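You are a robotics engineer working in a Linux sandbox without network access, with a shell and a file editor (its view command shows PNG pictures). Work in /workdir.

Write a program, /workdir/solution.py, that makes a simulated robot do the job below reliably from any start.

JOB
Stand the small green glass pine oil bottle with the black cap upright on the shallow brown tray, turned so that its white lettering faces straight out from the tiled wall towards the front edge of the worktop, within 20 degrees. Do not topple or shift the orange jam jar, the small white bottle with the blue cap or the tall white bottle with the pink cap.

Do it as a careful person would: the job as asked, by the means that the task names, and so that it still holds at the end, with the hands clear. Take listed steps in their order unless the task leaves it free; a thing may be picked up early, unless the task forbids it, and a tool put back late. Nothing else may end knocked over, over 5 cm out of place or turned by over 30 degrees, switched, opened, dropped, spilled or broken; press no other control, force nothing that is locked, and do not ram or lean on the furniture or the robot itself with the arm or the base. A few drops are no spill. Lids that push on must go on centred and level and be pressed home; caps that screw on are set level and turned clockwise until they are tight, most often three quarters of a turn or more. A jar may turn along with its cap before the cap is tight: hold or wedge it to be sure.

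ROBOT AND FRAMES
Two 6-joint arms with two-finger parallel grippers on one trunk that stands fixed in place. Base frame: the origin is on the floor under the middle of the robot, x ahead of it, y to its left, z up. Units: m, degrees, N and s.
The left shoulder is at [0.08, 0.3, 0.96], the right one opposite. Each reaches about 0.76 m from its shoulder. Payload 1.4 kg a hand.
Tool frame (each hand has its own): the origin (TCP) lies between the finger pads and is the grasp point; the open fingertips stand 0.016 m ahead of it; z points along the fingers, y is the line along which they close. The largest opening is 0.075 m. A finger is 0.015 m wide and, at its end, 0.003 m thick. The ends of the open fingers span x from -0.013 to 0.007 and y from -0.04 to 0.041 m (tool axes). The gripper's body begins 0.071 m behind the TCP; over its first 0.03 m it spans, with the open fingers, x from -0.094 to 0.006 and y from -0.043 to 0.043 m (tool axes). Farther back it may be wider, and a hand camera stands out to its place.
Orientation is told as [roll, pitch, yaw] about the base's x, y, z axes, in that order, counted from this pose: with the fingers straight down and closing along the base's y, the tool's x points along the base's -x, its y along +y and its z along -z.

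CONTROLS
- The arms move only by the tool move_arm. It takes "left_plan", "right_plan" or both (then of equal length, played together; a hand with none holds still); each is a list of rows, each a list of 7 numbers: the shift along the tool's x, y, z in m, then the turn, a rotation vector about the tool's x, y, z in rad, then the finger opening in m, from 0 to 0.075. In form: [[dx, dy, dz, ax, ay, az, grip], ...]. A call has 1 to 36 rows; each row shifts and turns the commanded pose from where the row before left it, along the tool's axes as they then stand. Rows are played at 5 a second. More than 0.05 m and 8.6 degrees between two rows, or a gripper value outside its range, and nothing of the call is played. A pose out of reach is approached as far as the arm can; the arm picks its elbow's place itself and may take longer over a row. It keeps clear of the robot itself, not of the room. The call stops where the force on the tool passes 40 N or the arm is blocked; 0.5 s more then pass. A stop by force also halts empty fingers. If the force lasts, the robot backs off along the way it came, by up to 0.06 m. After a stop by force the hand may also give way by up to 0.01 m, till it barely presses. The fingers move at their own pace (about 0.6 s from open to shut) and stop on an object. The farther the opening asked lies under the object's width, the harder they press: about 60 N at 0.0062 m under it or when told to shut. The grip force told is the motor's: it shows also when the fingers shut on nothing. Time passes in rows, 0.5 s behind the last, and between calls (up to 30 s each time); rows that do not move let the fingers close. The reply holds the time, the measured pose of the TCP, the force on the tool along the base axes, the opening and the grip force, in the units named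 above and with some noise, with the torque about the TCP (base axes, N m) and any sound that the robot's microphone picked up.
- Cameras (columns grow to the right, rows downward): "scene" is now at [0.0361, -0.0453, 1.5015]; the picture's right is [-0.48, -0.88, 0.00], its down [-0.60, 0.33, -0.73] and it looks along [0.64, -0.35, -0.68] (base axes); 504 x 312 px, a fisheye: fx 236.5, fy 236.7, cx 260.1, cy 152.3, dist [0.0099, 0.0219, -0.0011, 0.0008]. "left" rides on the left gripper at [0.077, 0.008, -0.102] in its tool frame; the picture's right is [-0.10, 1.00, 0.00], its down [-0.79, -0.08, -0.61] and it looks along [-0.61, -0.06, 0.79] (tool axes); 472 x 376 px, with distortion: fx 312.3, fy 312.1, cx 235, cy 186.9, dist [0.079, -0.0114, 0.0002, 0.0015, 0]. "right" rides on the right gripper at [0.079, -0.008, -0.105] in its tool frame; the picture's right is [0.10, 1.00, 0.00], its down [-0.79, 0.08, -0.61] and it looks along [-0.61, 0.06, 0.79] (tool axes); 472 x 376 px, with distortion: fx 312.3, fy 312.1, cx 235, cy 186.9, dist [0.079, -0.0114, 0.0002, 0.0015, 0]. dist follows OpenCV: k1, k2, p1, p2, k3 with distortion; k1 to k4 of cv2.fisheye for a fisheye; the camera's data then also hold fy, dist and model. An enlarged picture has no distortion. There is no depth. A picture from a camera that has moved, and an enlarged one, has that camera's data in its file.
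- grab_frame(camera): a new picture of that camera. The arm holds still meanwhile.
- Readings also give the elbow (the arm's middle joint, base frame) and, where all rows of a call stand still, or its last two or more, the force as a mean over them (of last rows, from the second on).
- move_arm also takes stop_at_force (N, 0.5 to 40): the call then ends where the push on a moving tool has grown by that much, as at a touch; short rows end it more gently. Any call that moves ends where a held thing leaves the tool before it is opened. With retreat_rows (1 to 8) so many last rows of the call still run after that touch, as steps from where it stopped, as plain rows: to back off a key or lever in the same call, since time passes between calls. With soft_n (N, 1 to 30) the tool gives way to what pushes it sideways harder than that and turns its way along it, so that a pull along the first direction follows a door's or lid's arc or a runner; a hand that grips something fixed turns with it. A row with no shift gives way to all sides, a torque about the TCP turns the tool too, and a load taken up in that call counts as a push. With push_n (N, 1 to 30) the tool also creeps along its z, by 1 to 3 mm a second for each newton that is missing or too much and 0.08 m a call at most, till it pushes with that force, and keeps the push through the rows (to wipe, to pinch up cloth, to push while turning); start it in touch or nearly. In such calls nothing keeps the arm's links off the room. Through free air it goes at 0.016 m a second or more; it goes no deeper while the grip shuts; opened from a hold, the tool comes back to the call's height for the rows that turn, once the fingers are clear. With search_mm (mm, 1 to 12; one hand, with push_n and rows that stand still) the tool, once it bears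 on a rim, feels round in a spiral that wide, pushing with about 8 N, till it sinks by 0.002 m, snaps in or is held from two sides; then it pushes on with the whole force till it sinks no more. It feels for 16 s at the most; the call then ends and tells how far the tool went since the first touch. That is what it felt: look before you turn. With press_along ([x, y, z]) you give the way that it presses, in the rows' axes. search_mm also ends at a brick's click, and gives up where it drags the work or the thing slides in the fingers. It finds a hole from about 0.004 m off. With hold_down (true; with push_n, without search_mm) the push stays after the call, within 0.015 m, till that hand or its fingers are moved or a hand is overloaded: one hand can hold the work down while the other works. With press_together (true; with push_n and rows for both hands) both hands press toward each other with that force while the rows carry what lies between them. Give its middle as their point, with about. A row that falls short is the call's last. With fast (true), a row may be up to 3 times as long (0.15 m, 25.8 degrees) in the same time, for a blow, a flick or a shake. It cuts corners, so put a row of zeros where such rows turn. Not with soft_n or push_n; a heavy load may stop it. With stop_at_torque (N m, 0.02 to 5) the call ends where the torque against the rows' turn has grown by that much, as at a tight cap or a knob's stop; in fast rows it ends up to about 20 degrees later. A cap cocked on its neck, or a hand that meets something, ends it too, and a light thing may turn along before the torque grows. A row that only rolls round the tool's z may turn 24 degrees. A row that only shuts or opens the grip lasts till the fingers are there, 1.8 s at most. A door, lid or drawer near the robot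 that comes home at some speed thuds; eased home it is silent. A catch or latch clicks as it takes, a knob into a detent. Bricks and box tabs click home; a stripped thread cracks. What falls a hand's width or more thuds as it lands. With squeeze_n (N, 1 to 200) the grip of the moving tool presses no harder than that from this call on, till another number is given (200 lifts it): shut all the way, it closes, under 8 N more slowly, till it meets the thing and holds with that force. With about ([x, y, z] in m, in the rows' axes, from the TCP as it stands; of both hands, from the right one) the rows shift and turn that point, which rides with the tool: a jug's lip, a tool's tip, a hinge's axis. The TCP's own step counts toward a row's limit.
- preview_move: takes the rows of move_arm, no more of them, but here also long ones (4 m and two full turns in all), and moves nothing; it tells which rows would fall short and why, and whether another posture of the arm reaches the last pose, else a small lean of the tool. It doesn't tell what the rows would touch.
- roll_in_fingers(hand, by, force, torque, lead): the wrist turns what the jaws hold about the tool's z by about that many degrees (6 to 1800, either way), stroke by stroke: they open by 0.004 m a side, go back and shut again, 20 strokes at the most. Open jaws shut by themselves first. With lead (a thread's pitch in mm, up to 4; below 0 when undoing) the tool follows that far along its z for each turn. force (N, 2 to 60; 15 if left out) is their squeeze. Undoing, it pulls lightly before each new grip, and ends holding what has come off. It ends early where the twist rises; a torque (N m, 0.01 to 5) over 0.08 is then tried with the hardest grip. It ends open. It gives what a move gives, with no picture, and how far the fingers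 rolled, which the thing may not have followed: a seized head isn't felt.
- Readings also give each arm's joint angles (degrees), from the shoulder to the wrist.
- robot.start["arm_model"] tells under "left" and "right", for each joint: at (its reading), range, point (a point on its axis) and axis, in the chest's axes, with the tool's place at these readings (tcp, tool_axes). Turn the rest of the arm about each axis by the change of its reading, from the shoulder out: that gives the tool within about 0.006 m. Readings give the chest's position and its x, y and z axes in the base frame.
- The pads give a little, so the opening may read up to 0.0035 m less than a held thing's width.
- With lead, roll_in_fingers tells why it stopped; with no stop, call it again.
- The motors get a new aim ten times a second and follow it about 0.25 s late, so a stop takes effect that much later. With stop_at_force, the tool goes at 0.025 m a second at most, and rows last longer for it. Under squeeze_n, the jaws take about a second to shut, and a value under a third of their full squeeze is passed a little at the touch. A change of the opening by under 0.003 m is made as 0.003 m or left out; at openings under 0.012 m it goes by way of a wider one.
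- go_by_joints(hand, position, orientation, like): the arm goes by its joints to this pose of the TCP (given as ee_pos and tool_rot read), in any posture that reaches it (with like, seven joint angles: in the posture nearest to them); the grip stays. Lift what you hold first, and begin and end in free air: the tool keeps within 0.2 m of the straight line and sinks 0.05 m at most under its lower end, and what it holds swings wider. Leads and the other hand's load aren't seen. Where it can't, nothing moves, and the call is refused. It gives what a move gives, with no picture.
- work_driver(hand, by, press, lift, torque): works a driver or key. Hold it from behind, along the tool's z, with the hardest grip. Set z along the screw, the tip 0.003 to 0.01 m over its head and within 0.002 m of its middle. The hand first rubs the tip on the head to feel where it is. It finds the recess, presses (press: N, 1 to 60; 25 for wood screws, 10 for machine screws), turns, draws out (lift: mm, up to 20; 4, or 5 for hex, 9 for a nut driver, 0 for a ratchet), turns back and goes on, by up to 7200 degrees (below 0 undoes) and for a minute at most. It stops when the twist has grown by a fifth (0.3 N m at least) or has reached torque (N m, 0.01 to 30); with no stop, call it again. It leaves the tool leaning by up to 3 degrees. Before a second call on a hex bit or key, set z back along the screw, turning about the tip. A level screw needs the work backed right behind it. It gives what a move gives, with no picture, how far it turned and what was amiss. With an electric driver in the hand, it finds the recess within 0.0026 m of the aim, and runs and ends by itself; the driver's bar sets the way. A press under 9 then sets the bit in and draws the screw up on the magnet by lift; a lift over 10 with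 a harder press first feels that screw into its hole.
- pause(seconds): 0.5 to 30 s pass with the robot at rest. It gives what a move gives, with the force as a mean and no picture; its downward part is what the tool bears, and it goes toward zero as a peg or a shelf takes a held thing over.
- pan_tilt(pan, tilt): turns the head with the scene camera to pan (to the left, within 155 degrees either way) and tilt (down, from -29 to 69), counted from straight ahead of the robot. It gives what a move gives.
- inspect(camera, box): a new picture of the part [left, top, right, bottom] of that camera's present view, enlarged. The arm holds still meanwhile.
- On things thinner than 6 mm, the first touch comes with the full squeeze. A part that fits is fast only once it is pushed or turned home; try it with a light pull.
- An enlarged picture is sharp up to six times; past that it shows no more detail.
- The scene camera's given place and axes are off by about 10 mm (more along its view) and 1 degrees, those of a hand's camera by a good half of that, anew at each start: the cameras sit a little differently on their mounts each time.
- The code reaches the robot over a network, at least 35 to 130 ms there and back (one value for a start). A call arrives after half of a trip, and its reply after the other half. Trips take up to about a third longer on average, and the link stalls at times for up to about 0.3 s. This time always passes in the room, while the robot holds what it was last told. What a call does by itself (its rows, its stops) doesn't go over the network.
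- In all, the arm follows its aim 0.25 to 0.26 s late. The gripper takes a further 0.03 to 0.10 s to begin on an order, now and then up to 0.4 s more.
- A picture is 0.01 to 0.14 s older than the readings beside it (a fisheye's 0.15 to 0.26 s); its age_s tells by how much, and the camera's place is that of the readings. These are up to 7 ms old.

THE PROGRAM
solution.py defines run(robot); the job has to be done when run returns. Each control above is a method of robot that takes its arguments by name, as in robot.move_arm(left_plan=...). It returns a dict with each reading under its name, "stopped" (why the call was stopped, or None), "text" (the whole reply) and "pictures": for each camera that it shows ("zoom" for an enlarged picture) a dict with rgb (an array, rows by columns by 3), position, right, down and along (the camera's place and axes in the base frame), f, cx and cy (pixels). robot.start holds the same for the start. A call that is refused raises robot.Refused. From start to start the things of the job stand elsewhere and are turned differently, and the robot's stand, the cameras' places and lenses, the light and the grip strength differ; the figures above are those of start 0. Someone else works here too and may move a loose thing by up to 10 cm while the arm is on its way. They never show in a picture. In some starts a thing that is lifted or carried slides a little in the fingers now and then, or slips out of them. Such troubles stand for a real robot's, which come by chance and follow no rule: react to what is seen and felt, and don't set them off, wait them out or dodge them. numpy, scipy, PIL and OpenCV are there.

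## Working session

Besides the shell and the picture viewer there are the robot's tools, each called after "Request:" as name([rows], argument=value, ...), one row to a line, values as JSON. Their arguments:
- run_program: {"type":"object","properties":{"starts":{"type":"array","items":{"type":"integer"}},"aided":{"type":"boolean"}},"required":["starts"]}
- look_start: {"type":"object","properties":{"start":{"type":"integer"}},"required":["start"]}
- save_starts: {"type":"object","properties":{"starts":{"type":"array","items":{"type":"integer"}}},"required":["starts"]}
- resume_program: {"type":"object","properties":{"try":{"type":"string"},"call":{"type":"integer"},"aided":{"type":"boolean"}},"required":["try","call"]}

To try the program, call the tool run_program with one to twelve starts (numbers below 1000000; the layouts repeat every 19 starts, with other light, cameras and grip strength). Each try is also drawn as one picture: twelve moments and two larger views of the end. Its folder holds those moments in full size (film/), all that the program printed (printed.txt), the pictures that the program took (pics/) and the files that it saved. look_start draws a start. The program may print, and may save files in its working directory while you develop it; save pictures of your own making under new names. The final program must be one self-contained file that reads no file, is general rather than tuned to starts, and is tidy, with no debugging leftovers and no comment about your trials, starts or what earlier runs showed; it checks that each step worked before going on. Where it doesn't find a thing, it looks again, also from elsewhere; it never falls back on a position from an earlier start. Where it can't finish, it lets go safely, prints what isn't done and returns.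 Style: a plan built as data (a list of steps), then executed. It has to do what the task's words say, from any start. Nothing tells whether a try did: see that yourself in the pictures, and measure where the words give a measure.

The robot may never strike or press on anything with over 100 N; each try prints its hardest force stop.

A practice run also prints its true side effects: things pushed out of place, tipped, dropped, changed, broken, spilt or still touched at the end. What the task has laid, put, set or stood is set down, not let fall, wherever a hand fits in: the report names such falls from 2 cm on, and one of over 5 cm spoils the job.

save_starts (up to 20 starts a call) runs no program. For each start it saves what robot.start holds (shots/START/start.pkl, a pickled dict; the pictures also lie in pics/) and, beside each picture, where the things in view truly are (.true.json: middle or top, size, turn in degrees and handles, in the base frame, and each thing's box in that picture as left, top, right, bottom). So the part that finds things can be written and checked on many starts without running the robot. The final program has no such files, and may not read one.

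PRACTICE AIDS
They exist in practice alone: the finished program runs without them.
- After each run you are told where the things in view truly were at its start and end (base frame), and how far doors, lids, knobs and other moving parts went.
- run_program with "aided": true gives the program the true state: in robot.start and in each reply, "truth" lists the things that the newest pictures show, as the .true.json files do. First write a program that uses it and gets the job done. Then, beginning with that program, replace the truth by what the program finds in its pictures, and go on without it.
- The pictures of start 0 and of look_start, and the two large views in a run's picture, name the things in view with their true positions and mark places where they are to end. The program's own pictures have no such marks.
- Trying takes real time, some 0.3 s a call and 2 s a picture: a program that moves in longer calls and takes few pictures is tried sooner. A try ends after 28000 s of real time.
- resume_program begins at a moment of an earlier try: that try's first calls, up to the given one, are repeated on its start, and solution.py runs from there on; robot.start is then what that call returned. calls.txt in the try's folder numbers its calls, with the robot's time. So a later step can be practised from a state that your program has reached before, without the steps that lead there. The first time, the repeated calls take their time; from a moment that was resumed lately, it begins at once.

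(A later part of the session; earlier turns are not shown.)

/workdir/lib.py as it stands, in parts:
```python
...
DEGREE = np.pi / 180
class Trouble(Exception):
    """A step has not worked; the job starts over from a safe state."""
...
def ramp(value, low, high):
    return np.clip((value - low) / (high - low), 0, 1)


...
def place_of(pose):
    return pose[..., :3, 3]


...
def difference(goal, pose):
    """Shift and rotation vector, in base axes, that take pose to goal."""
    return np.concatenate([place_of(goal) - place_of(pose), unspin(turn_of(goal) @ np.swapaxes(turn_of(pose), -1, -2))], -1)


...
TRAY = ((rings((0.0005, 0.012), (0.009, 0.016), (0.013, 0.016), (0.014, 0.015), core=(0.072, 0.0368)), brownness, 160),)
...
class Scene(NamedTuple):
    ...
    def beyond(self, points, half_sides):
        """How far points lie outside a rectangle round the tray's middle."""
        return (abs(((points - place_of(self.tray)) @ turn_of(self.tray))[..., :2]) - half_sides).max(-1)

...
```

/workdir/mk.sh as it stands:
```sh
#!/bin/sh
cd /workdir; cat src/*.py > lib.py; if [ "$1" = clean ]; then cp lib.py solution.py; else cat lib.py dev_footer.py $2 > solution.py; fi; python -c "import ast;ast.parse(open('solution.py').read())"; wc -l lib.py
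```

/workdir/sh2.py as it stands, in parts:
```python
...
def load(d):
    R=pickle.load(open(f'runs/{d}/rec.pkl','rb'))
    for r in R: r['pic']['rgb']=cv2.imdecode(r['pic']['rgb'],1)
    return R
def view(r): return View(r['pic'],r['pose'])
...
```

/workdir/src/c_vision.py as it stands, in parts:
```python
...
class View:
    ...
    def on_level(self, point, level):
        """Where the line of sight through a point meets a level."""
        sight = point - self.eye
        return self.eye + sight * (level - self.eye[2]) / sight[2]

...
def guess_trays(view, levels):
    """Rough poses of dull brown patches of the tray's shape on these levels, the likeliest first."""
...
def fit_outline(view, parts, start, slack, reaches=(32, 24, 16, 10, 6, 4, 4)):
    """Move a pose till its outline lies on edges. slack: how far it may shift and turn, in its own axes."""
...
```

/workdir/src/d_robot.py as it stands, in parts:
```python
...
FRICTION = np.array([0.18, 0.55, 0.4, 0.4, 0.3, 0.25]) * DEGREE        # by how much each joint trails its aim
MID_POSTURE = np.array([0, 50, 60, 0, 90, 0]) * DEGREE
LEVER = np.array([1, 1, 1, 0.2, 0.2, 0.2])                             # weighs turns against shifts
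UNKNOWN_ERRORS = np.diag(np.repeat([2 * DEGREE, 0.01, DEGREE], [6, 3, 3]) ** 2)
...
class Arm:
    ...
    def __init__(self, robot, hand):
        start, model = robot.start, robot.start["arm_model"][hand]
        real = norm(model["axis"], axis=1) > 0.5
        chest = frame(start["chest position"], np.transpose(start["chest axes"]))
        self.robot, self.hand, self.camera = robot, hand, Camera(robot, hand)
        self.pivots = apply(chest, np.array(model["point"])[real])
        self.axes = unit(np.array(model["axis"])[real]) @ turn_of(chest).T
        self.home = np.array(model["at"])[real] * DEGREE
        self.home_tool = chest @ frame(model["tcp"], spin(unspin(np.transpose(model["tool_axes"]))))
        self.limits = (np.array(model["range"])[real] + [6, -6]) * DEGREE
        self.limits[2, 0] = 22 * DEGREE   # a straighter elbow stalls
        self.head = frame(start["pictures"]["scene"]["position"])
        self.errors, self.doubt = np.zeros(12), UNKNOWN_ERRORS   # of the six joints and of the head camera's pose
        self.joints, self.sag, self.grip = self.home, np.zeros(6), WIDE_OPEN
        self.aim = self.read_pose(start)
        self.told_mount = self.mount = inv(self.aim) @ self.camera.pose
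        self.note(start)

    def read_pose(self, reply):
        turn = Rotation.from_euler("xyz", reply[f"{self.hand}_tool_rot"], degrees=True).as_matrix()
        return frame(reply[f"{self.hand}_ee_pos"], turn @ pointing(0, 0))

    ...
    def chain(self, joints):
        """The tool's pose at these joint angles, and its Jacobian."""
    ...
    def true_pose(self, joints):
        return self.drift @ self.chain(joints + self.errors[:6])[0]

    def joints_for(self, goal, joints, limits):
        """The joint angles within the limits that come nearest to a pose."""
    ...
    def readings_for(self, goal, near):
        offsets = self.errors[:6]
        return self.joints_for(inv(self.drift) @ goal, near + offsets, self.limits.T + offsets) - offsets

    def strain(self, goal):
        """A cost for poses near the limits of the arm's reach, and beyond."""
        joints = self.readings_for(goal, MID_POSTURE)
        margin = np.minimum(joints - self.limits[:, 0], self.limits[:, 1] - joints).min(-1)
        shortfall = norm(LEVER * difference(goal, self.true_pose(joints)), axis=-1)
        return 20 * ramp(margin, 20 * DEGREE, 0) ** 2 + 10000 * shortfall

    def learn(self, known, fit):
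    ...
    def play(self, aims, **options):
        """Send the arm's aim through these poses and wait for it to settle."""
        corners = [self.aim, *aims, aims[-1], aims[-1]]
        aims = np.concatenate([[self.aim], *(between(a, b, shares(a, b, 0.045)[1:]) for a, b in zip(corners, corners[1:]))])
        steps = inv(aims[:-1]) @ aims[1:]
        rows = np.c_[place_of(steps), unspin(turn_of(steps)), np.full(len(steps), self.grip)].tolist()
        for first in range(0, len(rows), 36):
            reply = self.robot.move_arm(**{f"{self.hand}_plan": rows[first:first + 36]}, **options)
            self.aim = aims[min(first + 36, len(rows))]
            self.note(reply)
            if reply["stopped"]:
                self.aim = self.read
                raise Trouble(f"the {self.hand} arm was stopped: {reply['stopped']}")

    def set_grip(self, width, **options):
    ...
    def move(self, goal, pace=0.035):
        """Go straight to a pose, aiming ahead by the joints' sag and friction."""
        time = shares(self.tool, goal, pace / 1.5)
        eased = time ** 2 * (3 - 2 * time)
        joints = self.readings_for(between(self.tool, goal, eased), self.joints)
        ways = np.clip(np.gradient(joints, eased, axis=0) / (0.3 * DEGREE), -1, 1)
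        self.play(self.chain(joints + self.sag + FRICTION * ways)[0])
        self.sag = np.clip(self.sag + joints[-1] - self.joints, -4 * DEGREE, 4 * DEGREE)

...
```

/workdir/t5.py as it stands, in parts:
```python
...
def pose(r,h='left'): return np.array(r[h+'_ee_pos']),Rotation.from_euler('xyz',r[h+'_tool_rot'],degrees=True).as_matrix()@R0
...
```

```bash
cd /workdir && cut -c1-210 runs/010_start16/log.txt | head -90
```

```text
== survey () #0
   pic2 fit ([688, 153, 895], 'lean', [0.4, -0.3], 'dir', -130.0, 0.61, 0.85) 0.1 B [680, 150, 959] yaw -40.0 tilt 0
   tray [518, -37, 902] 89.2 facing 179.0 {'pile': [628, 243], 'blue': [535, -98], 'jam ': [700, -58], 'pink': [589, -250]} bottle [680, 151, 902] ['the bottle is not on the tray', 'the bottle is not facing out
== choose a hand () #5
   choice 7.7 left tilt 55.0 head 5.0 -46.0 goal [519, -17, 906] 179.0 elbow 54.4 0.6
== check the hand camera () #5
   #7 t6.6 mv [244, 470, 1084] err [6, 6, -49] [11.4, -12.7, -0.5] sag [-0.1, -0.2, 0.1, -0.2, 0.0, 0.0] w 0.075 B [680, 150, 959] yaw -40.0 tilt 0
   #8 t10.5 mv [379, 213, 1131] err [1, 0, -2] [0.1, 0.3, 0.2] sag [-0.1, -0.6, 0.2, -0.2, -0.1, -0.2] w 0.075 B [680, 150, 959] yaw -40.0 tilt 0
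   mount [9, -1, -8]
== sight the tray () #9
   #10 t14.0 mv [362, 58, 1132] err [-2, 2, 0] [-2.0, -2.5, -0.1] sag [-0.1, 0.4, -0.3, 0.4, -0.0, -0.1] w 0.075 B [680, 150, 959] yaw -40.0 tilt 0
   learn [-14, 18, -40] [1.5, 4.2, -2.2] left ([0, 0, -1], [-1.1, 0.2, -1.6]) dq [-0.6, 1.5, 1.5, 1.3, -1.0, -0.7] [4, 6, -2] q 0.65
== choose the grasp () #11
   choice 7.7 left tilt 55.0 head 5.0 -46.0 goal [519, -17, 906] 179.0 elbow 51.8 0.5
== hover before the bottle (0.15, 0.04) #11
   #12 t17.0 mv [362, 71, 1123] err [0, 3, -9] [-0.9, -1.2, -0.1] sag [0.2, -0.3, 0.2, -0.4, -0.0, 0.1] w 0.0661 B [680, 150, 959] yaw -40.0 tilt 0
   #13 t20.7 mv [535, 136, 1134] err [0, -2, 2] [-0.4, -0.4, -0.2] sag [-0.0, -0.1, -0.0, 0.1, 0.1, -0.0] w 0.0661 B [680, 150, 959] yaw -40.0 tilt 0
   #14 t23.3 mv [535, 138, 980] err [0, -1, 1] [-0.1, -0.1, 0.1] sag [-0.1, -0.2, 0.2, 0.1, 0.0, -0.2] w 0.0661 B [680, 150, 959] yaw -40.0 tilt 0
   pic6 fit ([671, 162, 899], 'lean', [-4.0, -0.8], 'dir', -131.9, 0.61, 0.81) 0.3 B [680, 150, 959] yaw -40.0 tilt 0
   learn [9, -11, 3] [-0.8, 4.0, 0.0] left ([0, -1, 0], [-0.4, 3.9, 0.6]) dq [0.2, 1.4, 0.8, 3.1, -1.0, 0.5] [10, 8, -6] q 0.61
== close in (0.085, 0.02) #15
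   #16 t25.9 mv [596, 146, 958] err [-1, 1, -1] [0.1, 0.1, -0.3] sag [0.0, 0.1, -0.5, 0.5, 0.3, 0.1] w 0.0661 B [680, 150, 959] yaw -40.0 tilt 0
   pic7 fit ([684, 150, 902], 'lean', [-2.2, 0.1], 'dir', -132.0, 0.55, 0.82) 0.2 B [680, 150, 959] yaw -40.0 tilt 0
   learn [-3, 1, 0] [0.1, 2.2, 0.0] left ([-3, 1, 0], [0.0, 2.2, -0.0]) dq [0.2, 1.3, 0.9, 3.0, -1.0, 0.5] [9, 7, -6] q 0.55
== line up (0.045, 0.005) #17
   #18 t28.3 mv [641, 147, 947] err [0, 0, 3] [-0.1, -0.1, -0.1] sag [0.0, 0.3, -0.3, 0.1, 0.4, 0.2] w 0.0661 B [680, 150, 959] yaw -40.0 tilt 0
   pic8 fit ([681, 150, 901], 'lean', [-1.1, -0.1], 'dir', -130.0, 0.6, 0.74) 0.3 B [680, 150, 959] yaw -40.0 tilt 0
   learn [0, 1, 1] [-0.1, 1.1, 0.0] left ([-1, 1, 1], [-0.1, 1.0, 0.1]) dq [0.1, 1.2, 1.1, 3.1, -1.2, 0.3] [10, 7, -6] q 0.6
== bring the fingers round the bottle () #19
   #20 t31.4 mv [684, 151, 939] err [0, 0, 0] [0.0, -0.3, 0.6] sag [-0.1, 0.4, -0.6, 0.5, -0.3, -0.2] w 0.0661 B [680, 150, 959] yaw -40.0 tilt 0
   pic9 fit ([680, 150, 901], 'lean', [-1.3, -0.1], 'dir', -130.0, 0.59, 0.72) 0.3 B [680, 150, 959] yaw -40.0 tilt 0
   learn [0, 1, 1] [-0.1, 1.3, 0.0] left ([0, 1, 0], [-0.1, 1.2, 0.1]) dq [-0.1, 1.1, 1.2, 3.1, -1.5, 0.2] [10, 6, -6] q 0.59
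== grip () #21
   pic10 fit ([682, 150, 901], 'lean', [-0.0, 0.0], 'dir', -130.1, 0.49, 0.78) 0.4 B [680, 150, 959] yaw -40.0 tilt 0
   pic10 fit ([682, 150, 902], 'lean', [-2.2, -0.1], 'dir', -130.1, 0.47, 0.74) 0.4 B [680, 150, 959] yaw -40.0 tilt 0
   held tcp [4, 1, 38] turn [-0.1, 0.4, -0.1] foot -1 w 0.0353
== lift () #24
   #25 t39.1 mv [680, 153, 967] err [-4, 1, -6] [0.4, 1.3, -0.1] sag [-0.1, 0.3, -1.0, -0.3, -0.3, -0.2] w 0.0353 B [674, 152, 987] yaw -40.0 tilt 1
   #26 t40.6 mv [686, 151, 977] err [2, -1, 4] [-0.2, -0.1, -0.2] sag [-0.1, -0.2, 0.8, -1.4, -0.0, -0.2] w 0.0353 B [679, 150, 997] yaw -40.0 tilt 0
   pic11 fit ([683, 150, 940], 'lean', [-0.1, 0.2], 'dir', -130.2, 0.5, 0.79) 0.4 B [679, 150, 997] yaw -40.0 tilt 0
   pic11 fit ([683, 150, 941], 'lean', [-2.9, 0.2], 'dir', -130.1, 0.47, 0.75) 0.4 B [679, 150, 997] yaw -40.0 tilt 0
   held tcp [3, 1, 37] turn [-0.1, 0.4, -0.1] foot 38 w 0.0353
== carry the bottle over the tray and turn it () #27
   #28 t43.7 mv [644, 113, 961] err [-3, 1, -16] [0.6, 1.6, -0.2] sag [-0.1, -0.7, -0.8, -0.9, 0.2, -0.1] w 0.0353 B [640, 114, 977] yaw -49.0 tilt 0
   #29 t45.4 mv [647, 114, 977] err [0, 2, 0] [0.2, 0.3, 0.2] sag [0.1, -0.8, -0.6, -1.4, 0.1, 0.0] w 0.0353 B [642, 114, 993] yaw -49.0 tilt 1
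   pic12 fit ([644, 113, 936], 'lean', [0.1, 0.1], 'dir', -136.4, 0.53, 0.81) 0.7 B [642, 114, 993] yaw -49.0 tilt 1
   pic12 fit ([645, 113, 938], 'lean', [-4.8, 0.7], 'dir', -138.3, 0.49, 0.76) 0.4 B [642, 114, 993] yaw -49.0 tilt 1
   held tcp [4, 1, 40] turn [-0.1, 0.4, -0.1] foot 34 w 0.0353
   #31 t48.3 mv [616, 74, 982] err [2, -2, 3] [-0.4, -0.3, 0.2] sag [0.0, -1.1, 0.3, -1.4, 0.0, -0.4] w 0.0353 B [612, 77, 996] yaw -57.0 tilt 3
   pic13 fit ([612, 75, 939], 'lean', [-0.5, 0.4], 'dir', -142.9, 0.55, 0.86) 0.4 B [612, 77, 996] yaw -57.0 tilt 3
   pic13 fit ([619, 72, 940], 'lean', [-8.5, 2.7], 'dir', -144.5, 0.59, 0.8) 0.5 B [612, 77, 996] yaw -57.0 tilt 3
   held tcp [4, 0, 42] turn [-0.1, 0.4, -0.1] foot 37 w 0.0353
   #33 t53.0 mv [537, -2, 979] err [0, 1, 0] [-0.0, -0.1, 0.1] sag [0.1, -0.9, -0.2, -1.0, 0.0, -0.4] w 0.0353 B [536, 2, 994] yaw -82.0 tilt 3
   pic14 fit ([534, -1, 937], 'lean', [-0.1, 0.1], 'dir', -172.5, 0.6, 0.83) 0.4 B [536, 2, 994] yaw -82.0 tilt 3
   pic14 fit ([535, -1, 938], 'lean', [-5.6, 4.2], 'dir', -172.3, 0.6, 0.79) 0.4 B [536, 2, 994] yaw -82.0 tilt 3
   held tcp [3, 1, 42] turn [-0.1, 0.4, -0.1] foot 31 w 0.0353
   #35 t55.9 mv [521, -19, 976] err [0, 0, -2] [0.4, -0.1, -0.0] sag [-0.1, -1.0, -0.3, -1.1, -0.4, -0.1] w 0.0353 B [521, -15, 992] yaw -91.0 tilt 2
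   pic15 fit ([518, -17, 935], 'lean', [-0.2, -0.4], 'dir', 179.0, 0.61, 0.82) 0.4 B [521, -15, 992] yaw -91.0 tilt 2
   pic15 fit ([519, -18, 935], 'lean', [-1.4, 0.7], 'dir', 179.0, 0.61, 0.81) 0.4 B [521, -15, 992] yaw -91.0 tilt 2
   held tcp [3, 1, 42] turn [-0.1, 0.4, -0.1] foot 28 w 0.0353
== lower () #36
   #37 t58.4 mv [521, -19, 968] err [0, 0, 6] [-0.2, -0.5, -0.2] sag [-0.1, -0.5, -0.1, -1.3, -0.2, 0.1] w 0.0353 B [520, -17, 984] yaw -91.0 tilt 3
   #38 t59.8 mv [522, -19, 963] err [1, 0, 2] [-0.2, -0.2, -0.1] sag [0.0, -0.4, -0.1, -1.2, -0.1, 0.1] w 0.0353 B [521, -17, 980] yaw -91.0 tilt 3
   pic16 fit ([519, -18, 922], 'lean', [-0.2, 0.2], 'dir', 178.9, 0.62, 0.82) 0.4 B [521, -17, 980] yaw -91.0 tilt 3
   pic16 fit ([520, -19, 922], 'lean', [-1.3, 1.2], 'dir', 178.9, 0.62, 0.82) 0.4 B [521, -17, 980] yaw -91.0 tilt 3
   held tcp [3, 1, 42] turn [-0.1, 0.4, -0.1] foot 15 w 0.0353
== set the bottle down () #39
   #40 t62.4 mv [521, -19, 959] err [-1, 0, 0] [0.1, 0.1, -0.1] sag [-0.0, -0.3, -0.2, -1.2, -0.0, 0.1] w 0.0353 B [520, -17, 976] yaw -91.0 tilt 3
   #41 t64.0 mv [521, -19, 956] err [0, 0, 0] [-0.1, -0.2, 0.1] sag [-0.0, -0.2, -0.4, -0.9, -0.1, 0.1] w 0.0353 B [520, -17, 972] yaw -91.0 tilt 3
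   #42 t65.7 mv [520, -19, 953] err [-1, 0, 1] [0.0, -0.0, -0.0] sag [-0.0, -0.0, -0.4, -1.1, -0.1, 0.1] w 0.0353 B [520, -17, 969] yaw -91.0 tilt 3
   #43 t67.3 mv [521, -19, 948] err [1, 0, -1] [-0.0, 0.0, 0.0] sag [-0.0, -0.2, -0.3, -1.0, -0.1, 0.1] w 0.0353 B [520, -17, 965] yaw -91.0 tilt 3
   #44 t68.9 mv [522, -20, 946] err [1, -1, 2] [-0.3, -0.4, -0.0] sag [-0.0, -0.1, -0.2, -0.7, -0.1, 0.1] w 0.0353 B [522, -18, 963] yaw -91.0 tilt 3
   #45 t70.5 mv [524, -21, 947] err [2, -1, 4] [-0.3, -0.4, 0.1] sag [-0.0, -0.0, 0.2, -0.7, -0.1, 0.1] w 0.0353 B [523, -19, 963] yaw -91.0 tilt 4
   #46 t72.1 mv [525, -21, 946] err [1, -1, 4] [-0.4, -0.5, -0.0] sag [0.0, 0.2, 0.4, -0.5, -0.1, 0.1] w 0.0353 B [525, -20, 963] yaw -91.0 tilt 5
== let go () #46
== withdraw () #47
   #48 t76.3 mv [483, 21, 976] err [0, -1, -4] [0.0, 0.5, -0.0] sag [-0.1, -0.3, 0.4, -0.4, 0.0, -0.1] w 0.0664 B [528, -22, 963] yaw -91.0 tilt 0
   #49 t79.0 mv [483, 21, 1131] err [0, 0, -1] [-0.2, -0.3, -0.0] sag [-0.1, 0.3, -0.9, 0.7, -0.0, -0.1] w 0.0664 B [528, -22, 963] yaw -91.0 tilt 0
   #50 t84.6 mv [255, 466, 1078] err [8, 6, -54] [12.1, -13.7, -0.2] sag [-0.3, -0.4, -0.0, 0.1, -0.1, -0.1] w 0.0664 B [528, -22, 963] yaw -91.0 tilt 0
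   #51 t86.8 mv [246, 459, 1017] err [0, 0, -10] [2.3, -2.5, 0.4] sag [-0.1, -0.2, -0.0, 0.0, -0.1, -0.3] w 0.0664 B [528, -22, 963] yaw -91.0 tilt 0
== survey () #51
   pic21 fit ([534, -23, 889], 'lean', [0.9, 0.3], 'dir', 178.0, 0.53, 0.86) 0.1 B [528, -22, 963] yaw -91.0 tilt 0
   tray [514, -39, 900] 89.3 facing 179.0 {'pile': [623, 242], 'blue': [531, -98], 'jam ': [694, -59], 'pink': [586, -253]} bottle [522, -21, 904] []
END 90.0 59 224 B [528, -22, 963] yaw -91.0 tilt 0
```

```bash
cd /workdir && ./mk.sh && cat > t16.py <<'E'
from sh2 import *
import glob,re,time
for d in sorted(glob.glob('runs/010_start*')):
    R=load(d[5:]); o=[]
    t=np.array(eval(re.search(r'tray (\[.*?\])',open(d+'/log.txt').read())[1]))/1000
    for k,r in enumerate(R[:-1]):
        if r['cam']=='scene' and r['pic']['f']<470 and len(o)<7:
            z=view(R[k+1])
            for g in guess_trays(z,np.arange(.7,1.15,.04))[:2]:
                f=fit_outline(z,TRAY,g,(0.05, 0.05, 0.05, 0.01, 0.01, 0.2))
                o.append(f"{k}:{norm(z.on_level(place_of(f.pose),t[2])-t)*1000:.0f}/{(f.pose[2,3]-t[2])*1000:.0f} q{f.quality:.2f}")
    print(d[-7:],*o,sep=' | ')
E
python t16.py
```

```text
1025 lib.py
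_start1 | 0:0/0 q0.74 | 17:0/0 q0.68
start11 | 0:0/0 q0.75 | 11:1/0 q0.75 | 14:5/2 q0.71 | 14:479/-162 q0.35 | 24:0/0 q0.75 | 30:0/0 q0.75 | 36:0/0 q0.76
start14 | 0:0/0 q0.72 | 43:282/-110 q0.32 | 52:4/-2 q0.64
start16 | 0:0/0 q0.73 | 19:6/-2 q0.65
start17 | 0:0/-0 q0.64 | 22:454/-155 q0.34 | 22:307/-212 q0.30 | 32:452/-153 q0.34 | 32:310/-173 q0.29 | 34:32/-227 q0.33 | 34:54/-227 q0.23
_start5 | 0:0/-0 q0.73 | 17:0/-0 q0.65
_start8 | 0:0/-0 q0.70 | 24:494/-167 q0.35 | 26:5/-4 q0.65 | 32:482/-193 q0.29 | 34:471/-243 q0.34 | 36:5/-3 q0.53 | 44:494/-173 q0.35
_start9 | 0:1/0 q0.73 | 21:463/-188 q0.33 | 21:56/-196 q0.29 | 32:451/-188 q0.33 | 32:56/-194 q0.29 | 43:452/-191 q0.34 | 43:56/-195 q0.28
```

```bash
cd /workdir && python - <<'E'
import re
def sub(path, a, b):
    s=open(path).read(); assert s.count(a)==1, (path, a, s.count(a)); open(path,'w').write(s.replace(a,b))
d='src/d_robot.py'
sub(d,"""        self.limits[2, 0] = 22 * DEGREE   # a straighter elbow stalls""","""        self.limits[2, 0] = 32 * DEGREE   # a straighter elbow gives no control""")
sub(d,"""        self.errors, self.doubt = np.zeros(12), UNKNOWN_ERRORS   # of the six joints and of the head camera's pose
""","""        self.forget()
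""")
sub(d,"""    def read_pose(self, reply):""","""    def forget(self):
        self.errors, self.doubt = np.zeros(12), UNKNOWN_ERRORS   # of the six joints and of the head camera's pose

    def read_pose(self, reply):""")
sub(d,'''        """A cost for poses near the limits of the arm's reach, and beyond."""
        joints = self.readings_for(goal, MID_POSTURE)
        margin = np.minimum(joints - self.limits[:, 0], self.limits[:, 1] - joints).min(-1)
        shortfall = norm(LEVER * difference(goal, self.true_pose(joints)), axis=-1)
        return 20 * ramp(margin, 20 * DEGREE, 0) ** 2 + 10000 * shortfall
''','''        """A cost for poses near or beyond the limits of the arm's reach, as they truly lie or as they are read."""
        costs = []
        for pose, offsets in ((goal, 0), (inv(self.drift) @ goal, self.errors[:6])):
            low, high = self.limits.T + offsets
            joints = self.joints_for(pose, MID_POSTURE, (low, high))
            margin = np.minimum(joints - low, high - joints).min(-1)
            shortfall = norm(LEVER * difference(pose, self.chain(joints)[0]), axis=-1)
            costs.append(20 * ramp(margin, 20 * DEGREE, 0) ** 2 + 10000 * shortfall)
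        return np.maximum(*costs)
''')
sub(d,'''            if reply["stopped"]:
                self.aim = self.read
                raise Trouble(f"the {self.hand} arm was stopped: {reply['stopped']}")
''','''            if reply["stopped"]:
                self.aim, self.sag = self.read, np.zeros(6)
                raise Trouble(f"the {self.hand} arm was stopped: {reply['stopped']}")
''')
sub(d,"-4 * DEGREE, 4 * DEGREE)","-MOST_SAG, MOST_SAG)")
sub(d,"MID_POSTURE = np","MOST_SAG = 2.5 * DEGREE\nMID_POSTURE = np")
E
grep -h -A3 'out of reach' runs/01*/printed.txt runs/01*/calls.txt 2>/dev/null | head; ls runs/012_start11; grep -n '!!' -B2 -A3 runs/012_start11/log.txt | cut -c1-420 | head -30
```

```text
calls.txt
film
film.png
pics
printed.txt
solution.pygrep: runs/012_start11/log.txt: No such file or directory
```

```bash
cd /workdir && grep -l 'out of reach\|!! None' runs/0*/log.txt | head; grep -h '!! None' -A1 runs/010_start11/log.txt runs/011_start11/log.txt | cut -c1-330 | head -12; grep -n -i 'reach' runs/01[012]_start11/calls.txt | cut -c1-300 | head -5; tail -5 runs/012_start11/calls.txt | cut -c1-400; cat runs/012_start11/printed.txt | head
```

```text
runs/010_start11/log.txt
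runs/010_start14/log.txt
   !! None t the tool's z of: [120.0, -110.0] chest position: [0.0, 0.0, 0.9601] chest axes: [[1.0, 0.0, 0.0], [0.0, 1.0, 0.0], [0.0, 0.0, 1.0]] head pan, tilt: [-30.1, 41.9] stops so far: 1, the hardest at 40 N
   #67 t104.9 mv [621, 138, 1103] err [-4, 2, -40] [0.4, 0.0, -0.7] sag [0.2, -4.0, 4.0, -1.9, 0.3, -0.3] w 0.066 B [680, 150, 959] yaw -40.0 tilt 0
33 48.2 s grab_frame
34 49.0 s move_arm
35 49.1 s grab_frame
36 50.1 s move_arm
37 50.3 s grab_frame
{'left_ee_pos': [0.656, 0.1683, 0.8157], 'left_tool_rot': [12.5, -32.2, -6.4], 'left_force': [1.2, -0.6, -0.9], 'left_joint angles': [16.6, 79.9, 0.0, 16.0, 54.2, 107.8, 9.1], 'left_elbow': [0.328, 0.2201, 1.006]}
clock: 44.0
left_ee_pos: [0.656, 0.1683, 0.8157]
left_tool_rot: [12.5, -32.2, -6.4]
left_force: [1.2, -0.6, -0.9]
left_mean force: [1.26, -0.28, -0.6]
left_torque: [0.04, 0.1, -0.01]
left_width: 0.066
{'left_ee_pos': [0.6634, 0.1662, 0.8222], 'left_tool_rot': [12.0, -34.3, -6.2], 'left_force': [2.6, -0.9, -2.5], 'left_joint angles': [16.6, 79.9, 0.0, 15.3, 52.9, 107.8, 9.1], 'left_elbow': [0.328, 0.22, 1.0069]}
{'left_ee_pos': [0.6836, 0.1588, 0.8861], 'left_tool_rot': [9.9, -42.6, -4.9], 'left_force': [-3.3, -0.6, 2.3], 'left_joint angles': [16.7, 74.6, 0.0, 14.8, 50.1, 107.7, 9.0], 'left_elbow': [0.3231, 0.2211, 1.03]}
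```

```bash
cd /workdir && ./mk.sh clean && cat >> solution.py <<'E'

def run(robot):
    def mv(rows):
        r = robot.move_arm(left_plan=rows); t = r["text"]
        print(r["left_ee_pos"], r["left_joint angles"], r["stopped"], "|", t[:t.find("clock")], "|", t[t.find("head pan"):].replace("\n", " "))
    g = 0.075
    mv([[-0.04, 0, -0.01, 0, 0, 0, g]] * 3 + [[0,0,0,0,0,0,g]] * 2)
    mv([[-0.04, 0, 0, 0, 0, 0, g]] * 5 + [[0,0,0,0,0,0,g]] * 2)
    mv([[0.0, 0, 0, 0, 0, 0, g]] * 2)
    mv([[0.04, 0, 0, 0, 0, 0, g]] * 5 + [[0,0,0,0,0,0,g]] * 2)
E
```

```text
1033 lib.py
```

Request:
run_program(starts=[0], aided=true)

```text
start 0: the program ran to its end; ended at 4 s after 4 calls; force stops 0; side effects: none; picture: runs/013_start0/film.png
truly, at the start (base frame, m): pine oil bottle middle [0.68, 0.15, 0.959], turned -40.0 degrees; finds tray middle [0.52, -0.04, 0.921], turned -90.0 degrees; ink remover bottle middle [0.54, -0.1, 0.968], turned -90.0 degrees; preserve jar middle [0.69, -0.08, 0.966], turned 12.0 degrees; silk wash bottle middle [0.551, -0.32, 1.005], turned 79.0 degrees; scouring sponge middle [0.628, 0.249, 0.987]; sponge middle [0.625, 0.24, 0.928]; dish cloth middle [0.641, 0.249, 0.953], its own corners [[0.64, 0.297, 0.946], [0.634, 0.291, 0.947], [0.569, 0.276, 0.941], [0.585, 0.281, 0.95]], 38% lying open; room light switch middle [0.245, -0.79, 1.174], turned to 10.0 degrees (shut -10.0, open 10.0); lid middle [0.68, 0.15, 0.997], turned -40.0 degrees; second filling valve middle [0.408, -0.672, 1.368], turned to -0.0 degrees (shut 0.0, open 90.0)
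truly, at the end (base frame, m): pine oil bottle middle [0.68, 0.15, 0.959], turned -40.0 degrees; finds tray middle [0.52, -0.04, 0.921], turned -90.0 degrees; ink remover bottle middle [0.54, -0.1, 0.968], turned -90.0 degrees; preserve jar middle [0.69, -0.08, 0.966], turned 12.0 degrees; silk wash bottle middle [0.551, -0.32, 1.005], turned 79.0 degrees; room light switch middle [0.245, -0.79, 1.174], turned to 10.0 degrees (shut -10.0, open 10.0); scouring sponge middle [0.628, 0.249, 0.987]; sponge middle [0.625, 0.24, 0.928]; second filling valve middle [0.408, -0.672, 1.368], turned to -0.0 degrees (shut 0.0, open 90.0); dish cloth middle [0.641, 0.249, 0.953], its own corners [[0.64, 0.297, 0.946], [0.634, 0.291, 0.947], [0.569, 0.276, 0.941], [0.585, 0.281, 0.95]], 38% lying open
truly, parts that move: room light switch turns from -10 (shut) to 10 (open) degrees: 10 at the start, 10 to 10 on the way, 10 at the end; second filling valve turns from 0 (shut) to 90 (open) degrees: -0 at the start, -0 to -0 on the way, -0 at the end; tap spout turns from -37 (shut) to 20 (open) degrees: -37 at the start, -37 to -37 on the way, -37 at the end
[0.3139, 0.3002, 1.0345] [0.3, 6.4, 0.0, 85.3, 87.9, 90.5, -0.2] None |  | head pan, tilt: [-28.9, 43.1]
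[0.3321, 0.3002, 1.0319] [0.2, 10.2, 0.0, 81.5, 87.6, 90.4, -0.3] None |  | head pan, tilt: [-28.9, 43.1]
[0.3322, 0.3002, 1.0319] [0.2, 10.2, 0.0, 81.4, 87.6, 90.4, -0.3] None |  | head pan, tilt: [-28.9, 43.1]
[0.2156, 0.3025, 1.0278] [-0.3, -15.3, 0.0, 106.7, 87.9, 90.4, -0.8] None |  | head pan, tilt: [-28.9, 43.1]
```

```bash
cd /workdir && ./mk.sh clean && cat >> solution.py <<'E'

def run(robot):
    seen = set(l.split(":")[0] for l in robot.start["text"].split("\n"))
    def mv(rows):
        r = robot.move_arm(left_plan=rows); t = r["text"]
        print(r["left_ee_pos"], r["stopped"], [l for l in t.split("\n") if l.split(":")[0] not in seen], [k for k in r if k not in robot.start])
    g = 0.075
    mv([[-0.04, 0, -0.01, 0, 0, 0, g]] * 3 + [[0,0,0,0,0,0,g]] * 2)
    mv([[-0.04, 0, 0, 0, 0, 0, g]] * 5 + [[0,0,0,0,0,0,g]] * 2)
    mv([[0.04, 0, 0, 0, 0, 0, g]] * 5 + [[0,0,0,0,0,0,g]] * 2)
    mv([[0.0, 0, -0.01, 0, -0.1, 0, g]] * 10 + [[0,0,0,0,0,0,g]] * 2)
    mv([[-0.02, 0, 0.035, 0, 0, 0, g]] * 16 + [[0,0,0,0,0,0,g]] * 2)
    mv([[0.02, 0, -0.035, 0, 0, 0, g]] * 5 + [[0,0,0,0,0,0,g]] * 2)
E
```

```text
1033 lib.py
```

Request:
run_program(starts=[0], aided=true)

```text
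start 0: the program ran to its end; ended at 8 s after 6 calls; force stops 0; side effects: none; picture: runs/014_start0/film.png
truly, at the start (base frame, m): pine oil bottle middle [0.68, 0.15, 0.959], turned -40.0 degrees; finds tray middle [0.52, -0.04, 0.921], turned -90.0 degrees; ink remover bottle middle [0.54, -0.1, 0.968], turned -90.0 degrees; preserve jar middle [0.69, -0.08, 0.966], turned 12.0 degrees; silk wash bottle middle [0.551, -0.32, 1.005], turned 79.0 degrees; scouring sponge middle [0.628, 0.249, 0.987]; sponge middle [0.625, 0.24, 0.928]; dish cloth middle [0.641, 0.249, 0.953], its own corners [[0.64, 0.297, 0.946], [0.634, 0.291, 0.947], [0.569, 0.276, 0.941], [0.585, 0.281, 0.95]], 38% lying open; room light switch middle [0.245, -0.79, 1.174], turned to 10.0 degrees (shut -10.0, open 10.0); lid middle [0.68, 0.15, 0.997], turned -40.0 degrees; second filling valve middle [0.408, -0.672, 1.368], turned to -0.0 degrees (shut 0.0, open 90.0)
truly, at the end (base frame, m): pine oil bottle middle [0.68, 0.15, 0.959], turned -40.0 degrees; finds tray middle [0.52, -0.04, 0.921], turned -90.0 degrees; ink remover bottle middle [0.54, -0.1, 0.968], turned -90.0 degrees; preserve jar middle [0.69, -0.08, 0.966], turned 12.0 degrees; silk wash bottle middle [0.551, -0.32, 1.005], turned 79.0 degrees; room light switch middle [0.245, -0.79, 1.174], turned to 10.0 degrees (shut -10.0, open 10.0); second filling valve middle [0.408, -0.672, 1.368], turned to -0.0 degrees (shut 0.0, open 90.0)
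truly, parts that move: room light switch turns from -10 (shut) to 10 (open) degrees: 10 at the start, 10 to 10 on the way, 10 at the end; second filling valve turns from 0 (shut) to 90 (open) degrees: -0 at the start, -0 to -0 on the way, -0 at the end; tap spout turns from -37 (shut) to 20 (open) degrees: -37 at the start, -37 to -37 on the way, -37 at the end
[0.3139, 0.3002, 1.0345] None ['left hand out of reach, approached as far as the arm can: row 1 (row 1: joint 4 at its end (1 is at the shoulder); short by 0.031 m and 0.0 degrees)', "left joints allow a turn about the tool's z of: [120.0, -120.0]"] ['left hand out of reach, approached as far as the arm can', "left joints allow a turn about the tool's z of"]
[0.3321, 0.3002, 1.0319] None ['left hand out of reach, approached as far as the arm can: row 1 (row 1: joint 4 at its end (1 is at the shoulder); short by 0.02 m and 0.0 degrees)', "left joints allow a turn about the tool's z of: [120.0, -120.0]"] ['left hand out of reach, approached as far as the arm can', "left joints allow a turn about the tool's z of"]
[0.2177, 0.3026, 1.0287] None ['left hand out of reach, approached as far as the arm can: row 4 (row 4: joint 4 at its end (1 is at the shoulder); short by 0.039 m and 0.0 degrees)', "left joints allow a turn about the tool's z of: [30.0, -30.0]"] ['left hand out of reach, approached as far as the arm can', "left joints allow a turn about the tool's z of"]
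[0.1718, 0.3015, 1.1144] None ['left_mean force: [-0.22, -0.61, 1.52]', 'right_mean force: [-0.01, 0.12, 0.15]', "left joints allow a turn about the tool's z of: [0.0, 0.0]"] ['left_mean force', 'right_mean force', "left joints allow a turn about the tool's z of"]
[0.1736, 0.301, 1.1142] None ["left hand out of reach, approached as far as the arm can: row 1 (row 1: the arm can't take that pose from this posture; short by 0.038 m and 0.0 degrees)", "left joints allow a turn about the tool's z of: [0.0, 0.0]"] ['left hand out of reach, approached as far as the arm can', "left joints allow a turn about the tool's z of"]
[0.1003, 0.2994, 1.1147] None ['left hand out of reach, approached as far as the arm can: row 2 (row 2: joint 4 at its end (1 is at the shoulder); short by 0.004 m and 0.0 degrees)', "left joints allow a turn about the tool's z of: [10.0, -10.0]"] ['left hand out of reach, approached as far as the arm can', "left joints allow a turn about the tool's z of"]
```

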